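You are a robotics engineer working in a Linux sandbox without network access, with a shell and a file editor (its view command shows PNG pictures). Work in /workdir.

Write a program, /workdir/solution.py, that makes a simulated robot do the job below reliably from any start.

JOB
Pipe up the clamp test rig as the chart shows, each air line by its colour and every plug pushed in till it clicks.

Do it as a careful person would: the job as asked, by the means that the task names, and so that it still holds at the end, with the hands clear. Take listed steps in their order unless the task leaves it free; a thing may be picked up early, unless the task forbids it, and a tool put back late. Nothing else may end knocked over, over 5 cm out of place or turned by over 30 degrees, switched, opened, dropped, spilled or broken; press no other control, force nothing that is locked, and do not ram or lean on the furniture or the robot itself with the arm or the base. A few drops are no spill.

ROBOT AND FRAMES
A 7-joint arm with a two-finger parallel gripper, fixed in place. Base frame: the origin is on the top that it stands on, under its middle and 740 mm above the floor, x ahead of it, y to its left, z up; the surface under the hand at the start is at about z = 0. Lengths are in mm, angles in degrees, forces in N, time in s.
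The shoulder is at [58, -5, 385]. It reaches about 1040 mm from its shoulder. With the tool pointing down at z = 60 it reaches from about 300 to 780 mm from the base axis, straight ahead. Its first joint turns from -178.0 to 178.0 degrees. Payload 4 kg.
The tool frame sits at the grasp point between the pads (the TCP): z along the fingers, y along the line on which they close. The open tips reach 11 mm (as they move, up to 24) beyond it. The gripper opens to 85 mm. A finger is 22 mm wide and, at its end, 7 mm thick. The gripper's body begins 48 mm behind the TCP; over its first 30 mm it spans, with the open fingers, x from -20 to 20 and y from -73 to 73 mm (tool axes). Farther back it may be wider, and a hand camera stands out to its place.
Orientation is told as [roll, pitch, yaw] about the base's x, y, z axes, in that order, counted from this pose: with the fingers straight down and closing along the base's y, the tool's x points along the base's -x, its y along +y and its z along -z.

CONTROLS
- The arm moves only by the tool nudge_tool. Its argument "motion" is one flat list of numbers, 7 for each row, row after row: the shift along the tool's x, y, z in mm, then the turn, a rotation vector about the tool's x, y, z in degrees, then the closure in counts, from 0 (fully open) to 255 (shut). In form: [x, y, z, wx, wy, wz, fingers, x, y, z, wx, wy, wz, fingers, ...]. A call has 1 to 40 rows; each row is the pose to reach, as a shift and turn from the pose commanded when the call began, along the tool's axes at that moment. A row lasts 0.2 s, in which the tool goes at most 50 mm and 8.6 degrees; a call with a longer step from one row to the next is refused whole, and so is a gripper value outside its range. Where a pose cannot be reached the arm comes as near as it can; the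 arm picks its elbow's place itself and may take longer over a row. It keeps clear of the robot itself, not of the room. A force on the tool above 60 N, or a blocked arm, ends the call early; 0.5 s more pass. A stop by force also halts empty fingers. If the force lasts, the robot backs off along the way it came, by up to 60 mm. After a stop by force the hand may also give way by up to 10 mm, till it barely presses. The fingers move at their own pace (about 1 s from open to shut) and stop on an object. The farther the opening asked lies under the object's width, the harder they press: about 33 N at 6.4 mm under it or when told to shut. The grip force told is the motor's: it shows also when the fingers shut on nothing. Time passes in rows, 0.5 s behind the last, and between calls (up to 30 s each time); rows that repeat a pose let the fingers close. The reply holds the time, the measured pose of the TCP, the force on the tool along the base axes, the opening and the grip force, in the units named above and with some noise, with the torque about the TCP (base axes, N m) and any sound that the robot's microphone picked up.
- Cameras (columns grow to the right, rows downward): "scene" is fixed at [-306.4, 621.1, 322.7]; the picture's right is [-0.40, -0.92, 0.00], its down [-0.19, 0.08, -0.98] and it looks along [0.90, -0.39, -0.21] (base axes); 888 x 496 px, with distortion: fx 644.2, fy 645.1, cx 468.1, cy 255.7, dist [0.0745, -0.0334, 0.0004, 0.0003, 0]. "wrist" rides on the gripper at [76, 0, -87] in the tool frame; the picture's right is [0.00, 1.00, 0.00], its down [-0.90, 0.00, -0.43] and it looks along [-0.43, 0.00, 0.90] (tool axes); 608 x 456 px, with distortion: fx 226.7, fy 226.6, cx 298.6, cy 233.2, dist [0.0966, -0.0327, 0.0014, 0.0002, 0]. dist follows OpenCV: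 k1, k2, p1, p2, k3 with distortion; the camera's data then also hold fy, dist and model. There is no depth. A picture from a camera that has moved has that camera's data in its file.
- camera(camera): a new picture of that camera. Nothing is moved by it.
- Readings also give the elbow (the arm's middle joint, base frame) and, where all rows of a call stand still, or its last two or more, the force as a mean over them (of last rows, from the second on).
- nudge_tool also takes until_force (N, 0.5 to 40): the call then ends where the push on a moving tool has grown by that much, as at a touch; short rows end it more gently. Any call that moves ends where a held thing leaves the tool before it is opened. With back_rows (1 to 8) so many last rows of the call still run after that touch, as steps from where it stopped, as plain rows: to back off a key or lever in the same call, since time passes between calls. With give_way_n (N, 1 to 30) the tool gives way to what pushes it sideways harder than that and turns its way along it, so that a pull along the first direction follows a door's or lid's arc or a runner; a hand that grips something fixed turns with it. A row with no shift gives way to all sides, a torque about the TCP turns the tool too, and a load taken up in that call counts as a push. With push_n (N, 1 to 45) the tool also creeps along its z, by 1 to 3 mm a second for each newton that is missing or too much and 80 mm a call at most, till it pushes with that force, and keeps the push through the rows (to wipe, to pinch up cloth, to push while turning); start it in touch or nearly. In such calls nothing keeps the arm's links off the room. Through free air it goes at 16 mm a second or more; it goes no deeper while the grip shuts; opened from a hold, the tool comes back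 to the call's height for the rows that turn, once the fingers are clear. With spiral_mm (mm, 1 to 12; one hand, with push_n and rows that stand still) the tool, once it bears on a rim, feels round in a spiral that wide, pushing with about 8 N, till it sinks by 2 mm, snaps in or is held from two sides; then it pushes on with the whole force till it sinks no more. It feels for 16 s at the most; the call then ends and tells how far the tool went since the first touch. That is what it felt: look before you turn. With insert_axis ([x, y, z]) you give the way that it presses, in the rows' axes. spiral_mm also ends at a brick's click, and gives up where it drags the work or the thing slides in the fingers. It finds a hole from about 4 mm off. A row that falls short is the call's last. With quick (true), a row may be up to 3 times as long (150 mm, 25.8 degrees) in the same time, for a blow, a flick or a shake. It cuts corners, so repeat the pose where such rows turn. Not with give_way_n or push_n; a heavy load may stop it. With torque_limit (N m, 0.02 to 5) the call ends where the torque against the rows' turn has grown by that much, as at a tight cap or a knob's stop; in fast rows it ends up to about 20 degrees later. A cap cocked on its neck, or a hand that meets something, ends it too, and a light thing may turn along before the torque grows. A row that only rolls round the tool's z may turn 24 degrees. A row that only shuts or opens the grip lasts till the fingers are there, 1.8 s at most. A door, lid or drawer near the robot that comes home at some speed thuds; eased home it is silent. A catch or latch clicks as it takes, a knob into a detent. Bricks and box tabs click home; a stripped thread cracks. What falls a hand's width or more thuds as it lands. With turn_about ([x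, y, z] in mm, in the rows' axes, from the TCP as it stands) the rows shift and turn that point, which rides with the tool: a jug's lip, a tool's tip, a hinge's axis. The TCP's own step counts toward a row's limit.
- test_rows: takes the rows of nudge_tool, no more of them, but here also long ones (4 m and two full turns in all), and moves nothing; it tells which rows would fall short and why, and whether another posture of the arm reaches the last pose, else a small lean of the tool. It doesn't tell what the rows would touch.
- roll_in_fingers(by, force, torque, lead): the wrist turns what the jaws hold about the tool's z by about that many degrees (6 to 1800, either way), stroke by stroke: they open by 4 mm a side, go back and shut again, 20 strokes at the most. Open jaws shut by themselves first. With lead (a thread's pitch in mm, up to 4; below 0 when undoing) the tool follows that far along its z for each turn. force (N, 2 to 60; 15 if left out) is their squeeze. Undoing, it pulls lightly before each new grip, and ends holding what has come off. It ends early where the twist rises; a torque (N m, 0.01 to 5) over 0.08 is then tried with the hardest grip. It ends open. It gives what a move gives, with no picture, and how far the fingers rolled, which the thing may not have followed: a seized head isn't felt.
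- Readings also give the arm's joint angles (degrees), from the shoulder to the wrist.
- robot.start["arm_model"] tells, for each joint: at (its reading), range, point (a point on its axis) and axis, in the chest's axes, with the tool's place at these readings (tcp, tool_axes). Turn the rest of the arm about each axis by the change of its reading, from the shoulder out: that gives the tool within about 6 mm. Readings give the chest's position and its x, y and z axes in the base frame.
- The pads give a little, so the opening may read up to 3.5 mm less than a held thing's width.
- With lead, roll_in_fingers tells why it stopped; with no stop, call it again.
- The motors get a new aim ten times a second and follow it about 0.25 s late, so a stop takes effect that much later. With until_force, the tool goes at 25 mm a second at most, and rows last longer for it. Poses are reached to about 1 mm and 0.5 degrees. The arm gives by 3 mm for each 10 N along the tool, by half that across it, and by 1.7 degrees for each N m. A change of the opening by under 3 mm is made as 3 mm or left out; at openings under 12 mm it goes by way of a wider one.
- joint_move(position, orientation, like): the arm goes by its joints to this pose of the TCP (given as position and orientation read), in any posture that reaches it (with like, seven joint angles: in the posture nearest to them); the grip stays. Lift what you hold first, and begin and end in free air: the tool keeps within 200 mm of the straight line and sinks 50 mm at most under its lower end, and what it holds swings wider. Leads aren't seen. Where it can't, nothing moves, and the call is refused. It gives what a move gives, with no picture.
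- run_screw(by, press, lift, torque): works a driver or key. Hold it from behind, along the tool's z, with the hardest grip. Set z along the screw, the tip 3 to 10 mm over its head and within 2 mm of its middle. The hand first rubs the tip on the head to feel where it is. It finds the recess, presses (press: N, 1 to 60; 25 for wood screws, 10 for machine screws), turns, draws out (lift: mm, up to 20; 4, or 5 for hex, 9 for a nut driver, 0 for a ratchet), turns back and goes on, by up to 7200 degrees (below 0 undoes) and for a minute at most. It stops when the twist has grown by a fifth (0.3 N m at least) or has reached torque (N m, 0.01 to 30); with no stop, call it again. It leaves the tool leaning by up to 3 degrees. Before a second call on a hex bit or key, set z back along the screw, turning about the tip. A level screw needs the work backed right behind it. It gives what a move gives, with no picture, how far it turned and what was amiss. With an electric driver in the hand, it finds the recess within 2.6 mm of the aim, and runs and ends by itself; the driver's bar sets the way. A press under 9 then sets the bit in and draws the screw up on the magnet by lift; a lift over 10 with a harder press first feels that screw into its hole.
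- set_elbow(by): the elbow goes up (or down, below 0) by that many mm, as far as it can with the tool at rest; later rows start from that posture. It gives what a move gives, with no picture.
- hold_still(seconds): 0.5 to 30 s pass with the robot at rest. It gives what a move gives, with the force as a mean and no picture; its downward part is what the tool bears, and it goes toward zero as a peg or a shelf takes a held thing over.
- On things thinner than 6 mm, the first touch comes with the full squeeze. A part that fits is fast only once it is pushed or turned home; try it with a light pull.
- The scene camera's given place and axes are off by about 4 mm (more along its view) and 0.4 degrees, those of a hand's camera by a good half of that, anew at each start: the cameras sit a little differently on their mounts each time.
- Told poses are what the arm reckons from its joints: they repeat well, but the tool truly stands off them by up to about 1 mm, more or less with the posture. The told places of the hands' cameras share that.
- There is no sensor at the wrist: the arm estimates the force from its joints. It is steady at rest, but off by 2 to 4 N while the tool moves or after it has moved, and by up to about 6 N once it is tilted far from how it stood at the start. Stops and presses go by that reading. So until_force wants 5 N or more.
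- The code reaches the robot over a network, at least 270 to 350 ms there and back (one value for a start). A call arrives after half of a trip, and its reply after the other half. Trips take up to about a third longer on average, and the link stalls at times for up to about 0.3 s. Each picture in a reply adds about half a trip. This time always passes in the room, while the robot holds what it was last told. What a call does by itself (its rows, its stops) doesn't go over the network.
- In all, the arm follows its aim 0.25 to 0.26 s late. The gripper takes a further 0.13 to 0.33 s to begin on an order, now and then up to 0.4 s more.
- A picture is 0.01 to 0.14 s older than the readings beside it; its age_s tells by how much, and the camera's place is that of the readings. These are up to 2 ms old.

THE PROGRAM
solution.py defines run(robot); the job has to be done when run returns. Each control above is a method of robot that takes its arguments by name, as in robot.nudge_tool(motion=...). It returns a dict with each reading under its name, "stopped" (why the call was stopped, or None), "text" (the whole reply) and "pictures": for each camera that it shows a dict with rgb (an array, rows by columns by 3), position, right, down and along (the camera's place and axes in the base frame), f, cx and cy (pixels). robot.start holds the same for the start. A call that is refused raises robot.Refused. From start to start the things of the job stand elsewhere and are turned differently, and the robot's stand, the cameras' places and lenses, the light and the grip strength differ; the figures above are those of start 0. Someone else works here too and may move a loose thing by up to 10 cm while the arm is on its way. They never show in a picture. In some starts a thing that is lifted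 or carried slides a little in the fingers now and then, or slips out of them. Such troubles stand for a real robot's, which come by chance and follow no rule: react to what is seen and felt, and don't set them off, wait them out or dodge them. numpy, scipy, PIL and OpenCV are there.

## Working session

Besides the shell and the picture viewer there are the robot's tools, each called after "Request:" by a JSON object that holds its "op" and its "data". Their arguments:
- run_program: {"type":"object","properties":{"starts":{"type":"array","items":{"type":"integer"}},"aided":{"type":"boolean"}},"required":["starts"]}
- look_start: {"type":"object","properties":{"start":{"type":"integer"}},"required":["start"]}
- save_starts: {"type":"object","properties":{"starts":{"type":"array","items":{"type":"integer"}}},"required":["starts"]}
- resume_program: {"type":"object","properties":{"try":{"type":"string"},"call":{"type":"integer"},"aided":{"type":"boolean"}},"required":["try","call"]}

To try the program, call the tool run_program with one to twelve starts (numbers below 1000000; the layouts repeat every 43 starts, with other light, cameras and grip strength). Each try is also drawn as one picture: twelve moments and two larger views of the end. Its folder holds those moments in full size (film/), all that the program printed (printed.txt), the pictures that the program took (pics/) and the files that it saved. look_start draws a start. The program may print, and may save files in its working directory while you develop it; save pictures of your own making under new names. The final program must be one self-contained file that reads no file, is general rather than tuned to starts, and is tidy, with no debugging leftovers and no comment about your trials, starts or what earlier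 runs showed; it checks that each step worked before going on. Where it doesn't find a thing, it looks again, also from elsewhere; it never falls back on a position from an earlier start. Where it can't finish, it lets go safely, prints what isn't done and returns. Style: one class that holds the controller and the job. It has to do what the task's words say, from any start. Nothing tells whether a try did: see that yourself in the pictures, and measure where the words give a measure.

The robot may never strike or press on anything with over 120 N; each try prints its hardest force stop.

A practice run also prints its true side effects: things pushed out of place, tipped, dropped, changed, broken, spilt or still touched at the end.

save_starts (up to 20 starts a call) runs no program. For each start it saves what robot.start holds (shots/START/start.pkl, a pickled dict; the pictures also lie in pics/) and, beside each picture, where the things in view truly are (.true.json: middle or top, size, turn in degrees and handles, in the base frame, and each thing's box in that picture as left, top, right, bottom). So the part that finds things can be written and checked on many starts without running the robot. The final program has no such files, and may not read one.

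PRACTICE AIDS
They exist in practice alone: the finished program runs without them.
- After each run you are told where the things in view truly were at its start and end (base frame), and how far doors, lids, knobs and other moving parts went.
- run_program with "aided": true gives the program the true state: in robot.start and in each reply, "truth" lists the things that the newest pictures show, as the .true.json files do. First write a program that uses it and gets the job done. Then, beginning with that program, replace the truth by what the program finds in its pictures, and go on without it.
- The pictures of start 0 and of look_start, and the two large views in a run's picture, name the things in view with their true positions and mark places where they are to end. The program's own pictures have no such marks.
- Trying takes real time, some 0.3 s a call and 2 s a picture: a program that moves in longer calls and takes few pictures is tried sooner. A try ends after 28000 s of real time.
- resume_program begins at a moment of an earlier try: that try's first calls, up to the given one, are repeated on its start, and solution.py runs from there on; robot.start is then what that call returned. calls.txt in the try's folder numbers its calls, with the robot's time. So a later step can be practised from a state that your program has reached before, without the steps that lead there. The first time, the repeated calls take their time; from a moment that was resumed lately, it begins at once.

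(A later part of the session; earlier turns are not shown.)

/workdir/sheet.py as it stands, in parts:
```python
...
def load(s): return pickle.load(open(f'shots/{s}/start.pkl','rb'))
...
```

View /workdir/view/z.png

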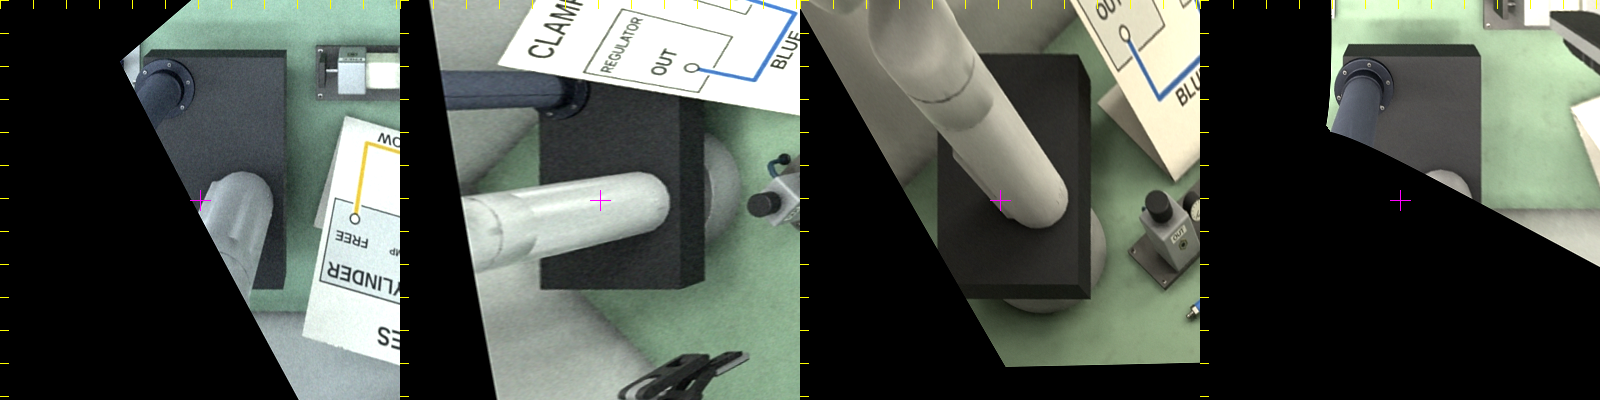

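```bash
cd /workdir && ls -la && cat vis.py && cat ba0.py && cat coarse.py
```

```text
total 64
drwxr-xr-x  7 agent agent 4096 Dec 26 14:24 .
drwxr-xr-x 22 root  root  4096 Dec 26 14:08 ..
-rw-r--r--  1 agent agent 2991 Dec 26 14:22 ba0.py
-rw-r--r--  1 agent agent 3947 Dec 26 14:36 base.py
-rw-r--r--  1 agent agent 3128 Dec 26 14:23 coarse.py
-rw-r--r--  1 agent agent  756 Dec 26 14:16 mont.py
drwxr-xr-x  2 agent agent 4096 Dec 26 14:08 pics
-rw-r--r--  1 agent agent 1932 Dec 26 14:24 rigs.pkl
drwxr-xr-x  8 agent agent 4096 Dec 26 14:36 runs
-rw-r--r--  1 agent agent  852 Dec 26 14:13 sheet.py
drwxr-xr-x 32 agent agent 4096 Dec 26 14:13 shots
-rw-r--r--  1 agent agent 5412 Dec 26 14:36 solution.py
drwxr-xr-x  3 agent agent 4096 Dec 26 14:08 start0
drwxr-xr-x  2 agent agent 4096 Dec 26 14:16 view
-rw-r--r--  1 agent agent 1814 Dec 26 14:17 vis.py
import numpy as np, cv2, json, pickle
from PIL import Image
class View:
    def __init__(self, pic):
        self.rgb = np.asarray(pic['rgb'])
        self.pos = np.array(pic['position'], float)
        self.axes = np.array([pic['right'], pic['down'], pic['along']], float)
        self.K = np.array([[pic['f'], 0, pic['cx']], [0, pic.get('fy', pic['f']), pic['cy']], [0, 0, 1.0]])
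        self.dist = np.array(pic.get('dist', np.zeros(5)), float)
    def project(self, P):
        q = (np.asarray(P, float) - self.pos) @ self.axes.T
        z = np.maximum(q[..., 2], 1e-6)
        x, y = q[..., 0]/z, q[..., 1]/z
        r2 = x*x + y*y
        k1, k2, p1, p2, k3 = self.dist
        g = 1 + r2*(k1 + r2*(k2 + r2*k3))
        u = (x*g + 2*p1*x*y + p2*(r2 + 2*x*x))*self.K[0,0] + self.K[0,2]
        v = (y*g + p1*(r2 + 2*y*y) + 2*p2*x*y)*self.K[1,1] + self.K[1,2]
        bad = (q[..., 2] < 1) | (r2 > 2.6)
        return np.stack([np.where(bad, -1e4, u), np.where(bad, -1e4, v)], -1)
    def rays(self, uv):
        uv = np.asarray(uv, float).reshape(-1, 1, 2)
        n = cv2.undistortPointsIter(uv, self.K, self.dist, None, None, (3, 40, 1e-6)).reshape(-1, 2)
        d = np.c_[n, np.ones(len(n))] @ self.axes
        return d/np.linalg.norm(d, axis=1, keepdims=True)
    def warp(self, P):
        uv = self.project(P).astype(np.float32)
        return cv2.remap(self.rgb, uv[...,0], uv[...,1], cv2.INTER_CUBIC)
def loadpic(path):
    d = json.load(open(path[:-4]+'.json')); d['rgb'] = np.array(Image.open(path).convert('RGB')); return d
def load(path): return View(loadpic(path))
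def tri(obs):
    A=np.zeros((3,3)); b=np.zeros(3)
    for v,uv in obs:
        d=v.rays([uv])[0]; M=np.eye(3)-np.outer(d,d); A+=M; b+=M@v.pos
    P=np.linalg.solve(A,b)
    return P,[np.round(v.project(P)-uv,1) for v,uv in obs]
from vis import *
from scipy.optimize import least_squares
from scipy.spatial.transform import Rotation as Rot
import glob, copy
def template(res=0.4, half=11):
    g=np.arange(-half,half+1e-6,res); X,Y=np.meshgrid(g,g); r=np.hypot(X,Y)
    hexr=np.max([np.abs(X*np.cos(a)+Y*np.sin(a)) for a in np.radians([0,60,120])],0)
    t=np.ones_like(r); t[(hexr<8)&(hexr>5.7)]=0.55; t[r<3.9]=0.2
    return cv2.GaussianBlur(t.astype(np.float32),(0,0),0.6/res)
T=template()
def find_port(v,P,s,rng=8,res=0.4):
    g=np.arange(-11-rng,11+rng+1e-6,res); A,B=np.meshgrid(g,g)
    pts=P+A[...,None]*s+B[...,None]*np.array([0,0,1.])
    im=v.warp(pts).astype(np.float32).mean(2)
    m=cv2.matchTemplate(im,T,cv2.TM_CCOEFF_NORMED)
    j,i=np.unravel_index(m.argmax(),m.shape)
    if min(i,j)==0 or max(i,j)==m.shape[0]-1: return None,0
    di=(m[j,i-1]-m[j,i+1])/(2*(m[j,i-1]-2*m[j,i]+m[j,i+1])); dj=(m[j-1,i]-m[j+1,i])/(2*(m[j-1,i]-2*m[j,i]+m[j+1,i]))
    Q=P+(-rng+(i+di)*res)*s+(-rng+(j+dj)*res)*np.array([0,0,1.])
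    return v.project(Q),m[j,i]
def corrected(v,c):
    w=copy.copy(v); w.pos=v.pos+c[:3]@v.axes; w.axes=Rot.from_rotvec(np.radians(c[3:6])).as_matrix()@v.axes; return w
if __name__=='__main__':
    files=[f for f in sorted(glob.glob('runs/00[45]_start0/pics/*wrist.png'))]
    obs=[]
    S=[0,150,195,240,317,412]
    for f in files:
        v=load(f)
        if v.pos[1]<260: continue
        for k,x in enumerate(S):
            P=np.array([635-x,200,43.])
            uv,q=find_port(v,P,np.array([-1.,0,0]))
            if q>0.72: obs.append((f,v,k,uv,q))
    def res(p):
        return np.concatenate([corrected(v,p).project(np.array([p[6+k],p[12+k],45.]))-uv for f,v,k,uv,q in obs]+[p[:3]/20,p[3:6]/2])
    p0=np.r_[np.zeros(6),635-np.array(S),np.full(6,200)]
    r=least_squares(res,p0,loss='soft_l1',f_scale=0.5)
    np.set_printoptions(precision=2,suppress=True)
    print(r.x[:6],r.x[6:12],r.x[12:])
    for o,e in zip(obs,r.fun[:-6].reshape(-1,2)): print(o[0][5:8],o[0][-13:-10],o[2],round(float(o[4]),2),e,end=' | ')
    v=corrected(load('runs/004_start0/pics/004_wrist.png'),r.x)
    xs=np.arange(720,120,-0.4); ys=np.arange(90,240,0.4)
    X,Y=np.meshgrid(xs,ys)
    ims=[v.warp(np.stack([X,Y,np.full_like(X,z)],-1)) for z in (6,77)]
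    v=corrected(load('runs/004_start0/pics/009_wrist.png'),r.x)
    X,Zz=np.meshgrid(xs,np.arange(120,-10,-0.4))
    ims.append(v.warp(np.stack([X,np.full_like(X,200),Zz],-1)))
    for im in ims:
        for s in range(-50,500,50): x=int((720-635+s)/0.4); cv2.line(im,(x,0),(x,12),(255,0,0),1); cv2.putText(im,str(s),(x,24),0,0.4,(255,0,0))
    for im in ims[:2]:
        for n in range(-100,40,20): y=int((200+n-90)/0.4); cv2.line(im,(0,y),(12,y),(255,0,0),1); cv2.putText(im,str(n),(14,y),0,0.4,(255,0,0))
    for z in range(0,120,20): y=int((120-z)/0.4); cv2.line(ims[2],(0,y),(12,y),(255,0,0),1); cv2.putText(ims[2],str(z),(14,y),0,0.4,(255,0,0))
    Image.fromarray(np.clip(np.vstack(ims)*1.3,0,255).astype(np.uint8)).save('view/z.png')
from vis import *
import time
PORTS=np.array([0,150.3,195.3,240.3,317.5,413.5])
def chroma(rgb):
    l=np.log(rgb.astype(np.float32)+8)
    return l.mean(-1), l[...,1]-(l[...,0]+l[...,2])/2, l[...,0]-l[...,2]
def model():
    pts=[]
    def add(ss,ns,zs,green,light):
        pts.extend((s,n,z,green,light) for s in ss for n in ns for z in zs)
    add(np.arange(-60,480,25),[14],[0],1.6,0)
    add([-85,495],[-20,0],[0],1.0,0)
    add([-50,-38,42,60,80,100,118,278,450,465],[-6],[8],-1,-1.5)
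    add(np.arange(-55,470,35),[0],[4],-0.5,-1)
    add([-15,15,140,172,218,250,317,413],[0],[24,45][:1],-1,0.5)
    add([172,218],[0],[45],-1,1)
    add([145,195,245,317,413],[-12],[78],-1,2)
    add([355,375],[-12],[66],0,2)
    add([0],[-26],[95],-1,-3)
    m=np.array(pts,float); m[:,3:]-=m[:,3:].mean(0)
    return m
def coarse(v,cell=5):
    light,green,warm=chroma(cv2.GaussianBlur(v.rgb,(0,0),0.8))
    bench=(green>0.13)&(green<0.4)&(np.abs(warm)<0.6)
    g=np.clip((green-0.08)/0.08,0,1)*(np.abs(warm)<0.8)
    l=np.clip((light-np.median(light[bench]))/0.45,-1,1)
    feat=np.dstack([g,l]).astype(np.float32)
    m=model(); pad=int(300/cell)+1
    xs=np.arange(-1200,1200,cell); X,Y=np.meshgrid(xs,xs)
    layers={}
    for z in set(m[:,2]):
        uv=v.project(np.stack([X,Y,np.full(X.shape,z)],-1)).astype(np.float32)
        layers[z]=cv2.split(cv2.remap(feat,uv[...,0],uv[...,1],cv2.INTER_LINEAR))
    n=len(xs)-2*pad; out=[]
    for th in np.radians(np.arange(0,360,2.5)):
        s=np.array([np.cos(th),np.sin(th)]); f=np.array([s[1],-s[0]])
        sc=np.zeros((n,n),np.float32)
        for a,b,z,wg,wl in m:
            i,j=np.round(((a-205)*s+b*f)/cell).astype(int)+pad
            cv2.scaleAdd(layers[z][0][j:j+n,i:i+n],wg,sc,sc); cv2.scaleAdd(layers[z][1][j:j+n,i:i+n],wl,sc,sc)
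        j,i=np.unravel_index(sc.argmax(),sc.shape)
        out.append((float(sc[j,i]),xs[i+pad]-205*s[0],xs[j+pad]-205*s[1],th))
    out.sort(reverse=True); keep=[]
    for o in out:
        if all(np.hypot(o[1]-k[1],o[2]-k[2])>80 for k in keep): keep.append(o)
    return keep[:3]
if __name__=='__main__':
    ims=[]; rigs={}
    for s in range(30):
        d=pickle.load(open(f'shots/{s}/start.pkl','rb')); v=View(d['pictures']['scene'])
        t=time.time(); k=coarse(v); t=time.time()-t
        kw=coarse(View(d['pictures']['wrist']))
        print(s,'%.1fs'%t,[(round(a),round(x),round(y),round(np.degrees(th))) for a,x,y,th in k[:2]],'wrist',[(round(a),round(x),round(y),round(np.degrees(th))) for a,x,y,th in kw[:2]])
        _,x,y,th=k[0]; sv=np.array([np.cos(th),np.sin(th),0]); rigs[s]=(x,y,th)
        A,B=np.meshgrid(np.arange(-80,490,0.9),np.arange(100,-10,-0.9))
        im=v.warp(np.array([x,y,0])+A[...,None]*sv+B[...,None]*np.array([0,0,1.]))
        im=np.clip(im*1.5,0,255).astype(np.uint8)
        for p in PORTS: cv2.drawMarker(im,(int((p+80)/0.9),int(70/0.9)),(255,0,0),cv2.MARKER_CROSS,6)
        cv2.putText(im,str(s),(2,16),0,0.6,(255,255,0),2)
        ims.append(im)
    pickle.dump(rigs,open('rigs.pkl','wb'))
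    Image.fromarray(np.vstack([np.hstack(ims[i:i+3]) for i in range(0,30,3)])).save('view/z.png')
```

```bash
cd /workdir && cat base.py && cat solution.py | head -80 && cat mont.py && ls runs runs/* | head -80
```

```text
import numpy as np, cv2
from scipy.spatial.transform import Rotation as Rot

DOWN = np.diag([-1.0, 1.0, -1.0])
Z = np.array([0, 0, 1.0])
def wrap(a): return (a+180)%360-180
def heading(v): return np.degrees(np.arctan2(v[1], v[0]))
def hand(yaw, lean=0.0, roll=0.0):
    return Rot.from_euler('ZYX',[yaw-180,-lean,roll],degrees=True).as_matrix()@DOWN

class Base:
    def __init__(self, robot):
        self.robot = robot
        self.grip = 0
        self.take(robot.start)
    def take(self, r):
        self.r = r
        self.p = np.array(r['position'], float)
        roll,pitch,yaw=r['orientation']
        j=r['joint angles']
        near=heading(self.p)+j[6]+j[4]*np.cos(np.radians(j[5]))
        self.a=np.array([near+wrap(yaw+180-near),-pitch,roll])
        self.R = hand(*self.a)
        return r
    def go(self, *way, grip=None, step=40, turn=7, hold=0, **kw):
        if grip is not None: self.grip = grip
        p,a=self.p,self.a; poses=[]
        for w in way:
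            q=np.array(w[0],float); b=a.copy()
            if len(w)>1: b=np.array([heading(q)+wrap(w[1]-heading(q)), *(list(w[2:])+[0,0])[:2]])
            n=int(max(1,np.ceil(np.linalg.norm(q-p)/step),np.ceil(np.linalg.norm(b-a)/turn)))
            poses+=[(p+(q-p)*k/n,a+(b-a)*k/n) for k in range(1,n+1)]
            p,a=q,b
        poses+=[poses[-1]]*hold
        for i in range(0,len(poses),22):
            rows=[[*(self.R.T@(p-self.p)),*Rot.from_matrix(self.R.T@hand(*a)).as_rotvec(degrees=True),self.grip] for p,a in poses[i:i+22]]
            r = self.take(self.robot.nudge_tool(motion=[float(v) for row in rows for v in row], **kw))
            extra={k:v for k,v in r.items() if k not in ('text','time','position','orientation','ft_force','ft_torque','gripper_width','gripper_force','joint angles','elbow','chest position','chest axes','truth','pictures',"joints allow a turn about the tool's z of") and v is not None and not k.startswith('stopped ')}
            if extra.keys()-{'mean force','stops so far'} or np.linalg.norm(self.p-poses[min(i+21,len(poses)-1)][0])>4: print('GO', np.round(p,1), np.round(a), kw, '| t',r['time'],r['position'],np.round(self.a,1),'F',r['ft_force'],'w',r['gripper_width'],'J',np.round(r['joint angles']).astype(int),extra)
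            if r['stopped']: break
        return r

O=np.array([635.7,200,0]); S=np.array([-1.,0,0]); N=np.array([0,1.,0])
def W(s,n,z): return O+s*S+n*N+z*Z
def plugs(robot, colour, tag='', cam='scene'):
    t=robot.camera(camera=cam)['truth']
    out=[]
    line=[x for x in t if x['name']==colour+' air line'][0]
    txt=''
    for x in t:
        if x['name']==colour+' air plug':
            c=np.array(x['centre']); a=np.radians(x['yaw']+90); d=np.array([np.cos(a),np.sin(a),0])
            e=min((np.array(k) for k in line['corners']), key=lambda k:np.linalg.norm(k-c))
            if d@(c-e)<0: d=-d
            out.append((c,d)); txt+=' | %4.0f %4.0f %4.0f dir %4.0f tilt %d'%((c-O)@S,(c-O)@N,c[2],np.degrees(np.arctan2(d@N,d@S)),x['tilt'])
    print('  PLUG',colour,tag,txt)
    return out

def pick(b, c, d, roll=0):
    g=c-7*d; yaw=heading(-d); z=hand(yaw,0,roll)[:,2]
    depth=(c[2]-1-20*abs(np.sin(np.radians(roll))))/np.cos(np.radians(roll))
    h=23.8-depth
    b.go(([*b.p[:2],max(b.p[2],140)],),(g-130*z,yaw,0,roll),(g-(h+20)*z,yaw,0,roll),grip=178)
    b.go((g-h*z,yaw,0,roll),step=8,until_force=8)
    b.go((b.p,), grip=255, hold=1)
    b.go((b.p-25*z,),step=20)
    return h

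def drop(b,p,yaw):
    b.go((p+[0,0,25],yaw),(p,yaw),step=20)
    b.go((b.p,), grip=178, hold=1)
    b.go((b.p+[0,0,80],))

def insert(b, s, h, colour):
    b.go((W(s,31+6,45+h),90),step=10)
    b.go((W(s,31+4,45+h),90),step=3)
    plugs(b.robot,colour,'before')
    r=b.go((W(s,0,45+h),90),step=3,until_force=22)
    print('   push',(b.p-O)@N,r['ft_force'],r.get('mean force'),r.get('heard'),r['stopped'])
    b.go((b.p,), grip=170, hold=1)
    b.go((b.p+[0,3,80],))
    plugs(b.robot,colour,'after')
import numpy as np, cv2
from scipy.spatial.transform import Rotation as Rot

DOWN = np.diag([-1.0, 1.0, -1.0])
Z = np.array([0, 0, 1.0])
def wrap(a): return (a+180)%360-180
def heading(v): return np.degrees(np.arctan2(v[1], v[0]))
def hand(yaw, lean=0.0, roll=0.0):
    return Rot.from_euler('ZYX',[yaw-180,-lean,roll],degrees=True).as_matrix()@DOWN

class Base:
    def __init__(self, robot):
        self.robot = robot
        self.grip = 0
        self.take(robot.start)
    def take(self, r):
        self.r = r
        self.p = np.array(r['position'], float)
        roll,pitch,yaw=r['orientation']
        j=r['joint angles']
        near=heading(self.p)+j[6]+j[4]*np.cos(np.radians(j[5]))
        self.a=np.array([near+wrap(yaw+180-near),-pitch,roll])
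        self.R = hand(*self.a)
        return r
    def go(self, *way, grip=None, step=40, turn=7, hold=0, **kw):
        if grip is not None: self.grip = grip
        p,a=self.p,self.a; poses=[]
        for w in way:
            q=np.array(w[0],float); b=a.copy()
            if len(w)>1: b=np.array([heading(q)+wrap(w[1]-heading(q)), *(list(w[2:])+[0,0])[:2]])
            n=int(max(1,np.ceil(np.linalg.norm(q-p)/step),np.ceil(np.linalg.norm(b-a)/turn)))
            poses+=[(p+(q-p)*k/n,a+(b-a)*k/n) for k in range(1,n+1)]
            p,a=q,b
        poses+=[poses[-1]]*hold
        for i in range(0,len(poses),22):
            rows=[[*(self.R.T@(p-self.p)),*Rot.from_matrix(self.R.T@hand(*a)).as_rotvec(degrees=True),self.grip] for p,a in poses[i:i+22]]
            r = self.take(self.robot.nudge_tool(motion=[float(v) for row in rows for v in row], **kw))
            extra={k:v for k,v in r.items() if k not in ('text','time','position','orientation','ft_force','ft_torque','gripper_width','gripper_force','joint angles','elbow','chest position','chest axes','truth','pictures',"joints allow a turn about the tool's z of") and v is not None and not k.startswith('stopped ')}
            if extra.keys()-{'mean force','stops so far'} or np.linalg.norm(self.p-poses[min(i+21,len(poses)-1)][0])>4: print('GO', np.round(p,1), np.round(a), kw, '| t',r['time'],r['position'],np.round(self.a,1),'F',r['ft_force'],'w',r['gripper_width'],'J',np.round(r['joint angles']).astype(int),extra)
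            if r['stopped']: break
        return r

O=np.array([635.7,200,0]); S=np.array([-1.,0,0]); N=np.array([0,1.,0])
def W(s,n,z): return O+s*S+n*N+z*Z
def plugs(robot, colour, tag='', cam='scene'):
    t=robot.camera(camera=cam)['truth']
    out=[]
    line=[x for x in t if x['name']==colour+' air line'][0]
    txt=''
    for x in t:
        if x['name']==colour+' air plug':
            c=np.array(x['centre']); a=np.radians(x['yaw']+90); d=np.array([np.cos(a),np.sin(a),0])
            e=min((np.array(k) for k in line['corners']), key=lambda k:np.linalg.norm(k-c))
            if d@(c-e)<0: d=-d
            out.append((c,d)); txt+=' | %4.0f %4.0f %4.0f dir %4.0f tilt %d'%((c-O)@S,(c-O)@N,c[2],np.degrees(np.arctan2(d@N,d@S)),x['tilt'])
    print('  PLUG',colour,tag,txt)
    return out

def pick(b, c, d, roll=0):
    g=c-7*d; yaw=heading(-d); z=hand(yaw,0,roll)[:,2]
    depth=(c[2]-1-20*abs(np.sin(np.radians(roll))))/np.cos(np.radians(roll))
    h=23.8-depth
    b.go(([*b.p[:2],max(b.p[2],140)],),(g-130*z,yaw,0,roll),(g-(h+20)*z,yaw,0,roll),grip=178)
    b.go((g-h*z,yaw,0,roll),step=8,until_force=8)
    b.go((b.p,), grip=255, hold=1)
    b.go((b.p-25*z,),step=20)
    return h

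def drop(b,p,yaw):
    b.go((p+[0,0,25],yaw),(p,yaw),step=20)
    b.go((b.p,), grip=178, hold=1)
    b.go((b.p+[0,0,80],))

def insert(b, s, h, colour):
    b.go((W(s,31+6,45+h),90),step=10)
    b.go((W(s,31+4,45+h),90),step=3)
    plugs(b.robot,colour,'before')
    r=b.go((W(s,0,45+h),90),step=3,until_force=22)
    print('   push',(b.p-O)@N,r['ft_force'],r.get('mean force'),r.get('heard'),r['stopped'])
    b.go((b.p,), grip=170, hold=1)
import sys, numpy as np, cv2
from PIL import Image
# mont.py out cols scale files...
out, cols, sc = sys.argv[1], int(sys.argv[2]), float(sys.argv[3])
ims=[]
for f in sys.argv[4:]:
    im=np.array(Image.open(f).convert('RGB'))
    im=cv2.resize(im,None,fx=sc,fy=sc,interpolation=cv2.INTER_AREA if sc<1 else cv2.INTER_CUBIC)
    im=np.clip(im*1.35,0,255).astype(np.uint8)
    cv2.putText(im,f.split('/')[-1][:-4],(5,im.shape[0]-8),0,0.6,(255,255,0),1)
    ims.append(im)
h=max(i.shape[0] for i in ims); w=max(i.shape[1] for i in ims)
ims=[np.pad(i,((0,h-i.shape[0]),(0,w-i.shape[1]),(0,0))) for i in ims]
while len(ims)%cols: ims.append(np.zeros_like(ims[0]))
Image.fromarray(np.vstack([np.hstack(ims[i:i+cols]) for i in range(0,len(ims),cols)])).save(out)
runs:
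002_start1
004_start0
005_start0
006_start0
007_start0
008_start0

runs/002_start1:
pics

runs/004_start0:
calls.txt
film
film.png
pics
printed.txt
solution.py

runs/005_start0:
calls.txt
film
film.png
pics
printed.txt
solution.py

runs/006_start0:
calls.txt
film
film.png
pics
printed.txt
solution.py

runs/007_start0:
calls.txt
film
film.png
pics
printed.txt
solution.py

runs/008_start0:
calls.txt
film
film.png
pics
printed.txt
solution.py
```

View /workdir/start0/pics/000_scene.png

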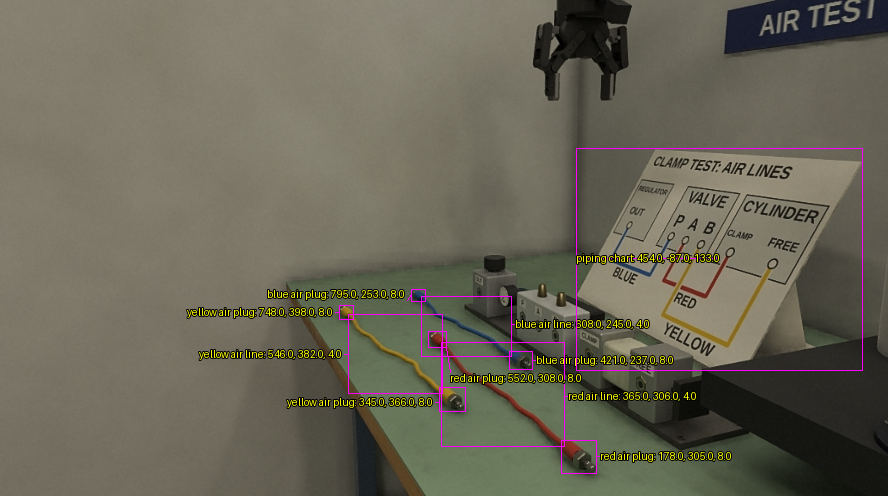

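View /workdir/start0/pics/000_wrist.png

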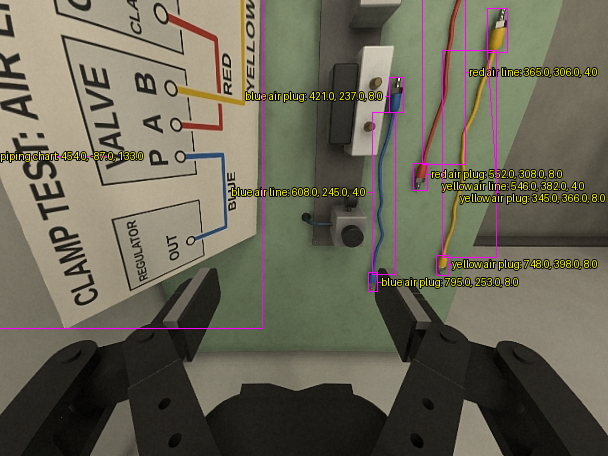

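```bash
cd /workdir && python -c "
import json
d=json.load(open('shots/3/pics/000_scene.true.json')) if False else None
import glob
print(glob.glob('shots/3/*'),glob.glob('shots/3/pics/*'))
f=sorted(glob.glob('shots/3/pics/*scene*.true.json'))[0]
print(open(f).read()[:3000])
"; cat sheet.py; cat runs/008_start0/printed.txt | head -60; python -c "import matplotlib; print(matplotlib.__version__)"
```

```text
['shots/3/start.pkl', 'shots/3/pics'] ['shots/3/pics/000_wrist.true.json', 'shots/3/pics/000_scene.png', 'shots/3/pics/000_wrist.json', 'shots/3/pics/000_scene.json', 'shots/3/pics/000_scene.true.json', 'shots/3/pics/000_wrist.png']
{"time_s": 0.0, "things": [{"name": "blue air line", "centre": [516.0, 288.0, 4.0], "corners": [[677.0, 324.0, 8.0], [353.0, 261.0, 8.0], [353.0, 261.0, 8.0], [677.0, 324.0, 8.0]], "top_z": 8.0, "box": [345, 200, 533, 301]}, {"name": "blue air plug", "centre": [699.0, 330.0, 8.0], "size": [18.0, 15.0, 48.0], "yaw": -74.0, "tilt": 90, "foot_top_z": [-4.0, 19.0], "box": [318, 189, 347, 205]}, {"name": "blue air plug", "centre": [331.0, 258.0, 8.0], "size": [18.0, 15.0, 48.0], "yaw": -81.0, "tilt": 90, "foot_top_z": [-4.0, 19.0], "box": [532, 297, 562, 318]}, {"name": "red air line", "centre": [319.0, 334.0, 7.0], "corners": [[481.0, 366.0, 9.0], [156.0, 316.0, 8.0], [156.0, 316.0, 8.0], [481.0, 366.0, 9.0]], "top_z": 9.0, "box": [422, 298, 622, 419]}, {"name": "red air plug", "centre": [502.0, 373.0, 8.0], "size": [18.0, 15.0, 48.0], "yaw": -79.0, "tilt": 87, "foot_top_z": [-5.0, 21.0], "box": [393, 285, 424, 303]}, {"name": "red air plug", "centre": [134.0, 315.0, 8.0], "size": [18.0, 15.0, 48.0], "yaw": -87.0, "tilt": 90, "foot_top_z": [-4.0, 19.0], "box": [619, 414, 652, 441]}, {"name": "yellow air line", "centre": [390.0, 358.0, 4.0], "corners":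 [[569.0, 374.0, 8.0], [213.0, 377.0, 8.0], [213.0, 377.0, 8.0], [569.0, 374.0, 8.0]], "top_z": 8.0, "box": [374, 266, 563, 425]}, {"name": "yellow air plug", "centre": [590.0, 380.0, 8.0], "size": [18.0, 15.0, 48.0], "yaw": -73.0, "tilt": 90, "foot_top_z": [-4.0, 19.0], "box": [346, 254, 377, 271]}, {"name": "yellow air plug", "centre": [191.0, 381.0, 8.0], "size": [18.0, 15.0, 48.0], "yaw": -100.0, "tilt": 90, "foot_top_z": [-4.0, 19.0], "box": [559, 422, 587, 453]}, {"name": "piping chart", "centre": [385.0, -66.0, 133.0], "size": [420.0, 193.0, 265.0], "yaw": 164.0, "tilt": 0, "foot_top_z": [0.0, 265.0], "box": [518, -9, 853, 273]}]}
import pickle, numpy as np, cv2, sys
from PIL import Image
def load(s): return pickle.load(open(f'shots/{s}/start.pkl','rb'))
for name,rng in (('a',range(0,12)),('b',range(12,24)),('c',range(24,30))):
    ims=[]
    for s in rng:
        im=load(s)['pictures']['scene']['rgb'].copy()
        im=cv2.resize(im,(666,372),interpolation=cv2.INTER_AREA)
        cv2.putText(im,str(s),(10,30),0,1,(255,255,0),2)
        ims.append(im)
    rows=[np.hstack(ims[i:i+3]) for i in range(0,len(ims),3)]
    Image.fromarray(np.vstack(rows)).save(f'view/scene_{name}.png')
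    ims=[]
    for s in rng:
        im=load(s)['pictures']['wrist']['rgb'].copy()
        cv2.putText(im,str(s),(10,30),0,1,(255,255,0),2)
        ims.append(im)
    rows=[np.hstack(ims[i:i+3]) for i in range(0,len(ims),3)]
    Image.fromarray(np.vstack(rows)).save(f'view/wrist_{name}.png')
  PLUG blue   | -159   53    8 dir  178 tilt 90 |  215   37    8 dir   -2 tilt 90
  PLUG blue dragged  |   18   50    8 dir -176 tilt 90 |  392   65    8 dir    1 tilt 90
GO [611.  250.5  24.8] [176.   0.   0.] {'until_force': 8} | t 32.0 [610.0, 252.7, 37.7] [ 1.76e+02  1.00e-01 -4.00e-01] F [-1.4, 0.1, -0.6] w 25.7 J [  5  74 -45  68  53  58 120] {'stopped': "stopped in row 3: the force on the tool changed by as much as was asked; the commanded pose now lies on the row's line, as far along as the tool got"}
GO [610.  252.7  37.7] [176.   0.  -0.] {} | t 34.1 [611.8, 249.2, 39.1] [1.759e+02 3.000e-01 1.000e-01] F [1.0, -1.3, 1.8] w 0.0 J [  4  73 -45  69  53  58 120] {'mean force': [-0.04, -0.56, 1.11]}
GO [611.8 249.2  64.1] [176.   0.   0.] {} | t 35.2 [610.5, 250.5, 63.3] [176.    0.4   0.2] F [-0.4, -1.9, 0.3] w 0.0 J [  4  71 -46  70  52  59 121] {'stopped': 'stopped in row 2: the held thing left the tool; the commanded pose is now the measured one'}
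  PLUG blue picked  |   19   48    8 dir -176 tilt 90 |  392   65    8 dir    1 tilt 90
  PLUG blue pulled  |   19   48    8 dir -176 tilt 90 |  392   65    8 dir    1 tilt 90
  PLUG blue 150  |   19   48    8 dir -176 tilt 90 |  392   65    8 dir    1 tilt 90
  PLUG blue 120  |   19   48    8 dir -176 tilt 90 |  392   65    8 dir    1 tilt 90
  PLUG blue before  |   19   48    8 dir -176 tilt 90 |  392   65    8 dir    1 tilt 90
GO [635.7 200.   61.8] [90.  0.  0.] {'until_force': 22} | t 49.7 [635.4, 211.8, 63.5] [90.5 -0.3  0.4] F [1.9, 10.8, -1.1] w 0.0 J [  6  67 -31  68  36  54  49] {}
   push 11.800000000000011 [1.9, 10.8, -1.1] None None None
GO [635.3 214.9 143.3] [91. -0.  0.] {} | t 53.5 [637.2, 203.3, 142.2] [90.1  0.1  0.1] F [-1.1, -2.2, -0.4] w 28.1 J [  5  60 -33  66  32  62  51] {}
  PLUG blue after  |   19   48    8 dir -176 tilt 90 |  392   65    8 dir    1 tilt 90
  PLUG blue waited  |   19   48    8 dir -176 tilt 90 |  392   65    8 dir    1 tilt 90
  PLUG red   |   84  108    8 dir  180 tilt 90 |  458  105    8 dir    0 tilt 90
  PLUG blue   |   19   48    8 dir -176 tilt 90 |  392   65    8 dir    1 tilt 90
GO [610.  248.5  24.8] [176.   0.   0.] {'until_force': 8} | t 85.0 [609.8, 250.4, 43.3] [ 1.76e+02 -1.00e-01  0.00e+00] F [-0.3, -0.6, 0.1] w 24.8 J [  4  74 -47  69  54  59 120] {'stopped': "stopped in row 2: the force on the tool changed by as much as was asked; the commanded pose now lies on the row's line, as far along as the tool got"}
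  PLUG blue before  |   19   48    8 dir -176 tilt 90 |  392   65    8 dir    1 tilt 90
GO [485.5 200.   61.8] [90.  0.  0.] {'until_force': 22} | t 102.7 [484.9, 213.1, 62.9] [90.1 -0.4  0.3] F [-0.4, 15.5, -1.0] w 0.0 J [ 10  55 -26 101  39  33  30] {}
   push 13.099999999999994 [-0.4, 15.5, -1.0] None None None
GO [484.9 216.1 142.9] [90. -0.  0.] {} | t 106.2 [481.7, 212.0, 84.8] [90.2  0.3 -0.1] F [0.8, -2.2, -0.1] w 28.1 J [ 10  52 -27 101  38  37  32] {'stopped': 'stopped in row 3: the force on the tool passed its limit at 60 N (the readings are from after the stop); the commanded pose is now the measured one', 'stops so far': '1, the hardest at 60 N'}
  PLUG blue after  |   19   48    8 dir -176 tilt 90 |  392   65    8 dir    1 tilt 90
  PLUG red   |   84  108    8 dir  180 tilt 90 |  458  105    8 dir    0 tilt 90
  PLUG red dragged  |  254  106    8 dir  178 tilt 90 |  628   99    8 dir    0 tilt 90
  PLUG red pulled  |  193   80   62 dir  180 tilt 90 |  561   96    8 dir    3 tilt 90
  PLUG red 135  |  186   45   62 dir -135 tilt 90 |  529  104    8 dir   -9 tilt 90
  PLUG red before  |  195   27   44 dir  -90 tilt 90 |  477  144    8 dir  -11 tilt 90
GO [440.5 200.   61.8] [90.  0.  0.] {'until_force': 22} | t 148.1 [439.7, 216.7, 63.7] [90.6 -1.8  0.2] F [-0.5, 19.9, -0.9] w 17.6 J [ 11  52 -27 109  45  28  22] {'heard': 'snap', 'stops so far': '1, the hardest at 60 N'}
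   push 16.69999999999999 [-0.5, 19.9, -0.9] None snap None
GO [439.7 219.8 143.6] [91. -2.  0.] {} | t 151.5 [437.6, 211.9, 97.5] [90.2 -1.6  0.2] F [-0.4, -0.4, -0.1] w 28.1 J [  8  48 -30 110  42  32  24] {'stopped': 'stopped in row 3: the force on the tool passed its limit at 60 N (the readings are from after the stop); the commanded pose is now the measured one', 'stops so far': '2, the hardest at 60 N'}
  PLUG red after  |  196   10   45 dir  -89 tilt 89 |  471  149    8 dir   -7 tilt 90
  PLUG red waited  |  196   10   45 dir  -89 tilt 89 |  471  149    8 dir   -7 tilt 90Traceback (most recent call last):
  File "<string>", line 1, in <module>
    import matplotlib; print(matplotlib.__version__)
    ^^^^^^^^^^^^^^^^^
ModuleNotFoundError: No module named 'matplotlib'
```

```bash
cd /workdir && cat > lay.py <<'EOF'
import pickle, json, numpy as np, cv2
from PIL import Image
rigs=pickle.load(open('rigs.pkl','rb'))
COL={'blue':(40,90,255),'red':(230,30,30),'yellow':(210,180,0)}
ims=[]
for k in range(30):
    x,y,th=rigs[k]; O=np.array([x,y]); S=np.array([np.cos(th),np.sin(th)]); N=np.array([S[1],-S[0]])
    things=[]
    for c in ('scene','wrist'):
        for t in json.load(open(f'shots/{k}/pics/000_{c}.true.json'))['things']:
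            if not any(t['name']==u['name'] and t['centre']==u['centre'] for u in things): things.append(t)
    im=np.full((250,420,3),255,np.uint8); sc=0.36
    def P(p): d=np.array(p[:2])-O; return (int((d@S+400)*sc),int((d@N+400)*sc))
    def Q(s,n): return (int((s+400)*sc),int((n+400)*sc))
    cv2.rectangle(im,Q(-64,-90),Q(474,0),(120,120,120),-1); cv2.line(im,Q(-400,260),Q(800,260),(0,0,0))
    for s in [0,150.3,195.3,240.3,317.5,413.5]: cv2.line(im,Q(s,0),Q(s,15),(0,0,0),2)
    for r in (245,720): cv2.circle(im,P([59,-5]),int(r*sc),(0,200,0),1)
    cv2.polylines(im,[np.array([P(p) for p in [(-90,-135),(125,-135),(125,215),(-90,215)]])],True,(0,0,0))
    for t in things:
        c=t['name'].split()[0]
        if t['name'].endswith('plug'):
            a=np.radians(t['yaw']+90); d=np.array([np.cos(a),np.sin(a)])*24; ce=np.array(t['centre'][:2])
            cv2.line(im,P(ce-d),P(ce+d),COL[c],4)
        if t['name'].endswith('line'):
            cs=t['corners']; cv2.line(im,P(cs[0]),P(cs[1]),COL[c],1)
    cv2.putText(im,str(k),(4,20),0,0.6,(0,0,0),2); cv2.rectangle(im,(0,0),(419,249),(0,0,0))
    ims.append(im)
Image.fromarray(np.vstack([np.hstack(ims[i:i+5]) for i in range(0,30,5)])).save('view/z.png')
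EOF
python lay.py
```

```text
(no output)
```

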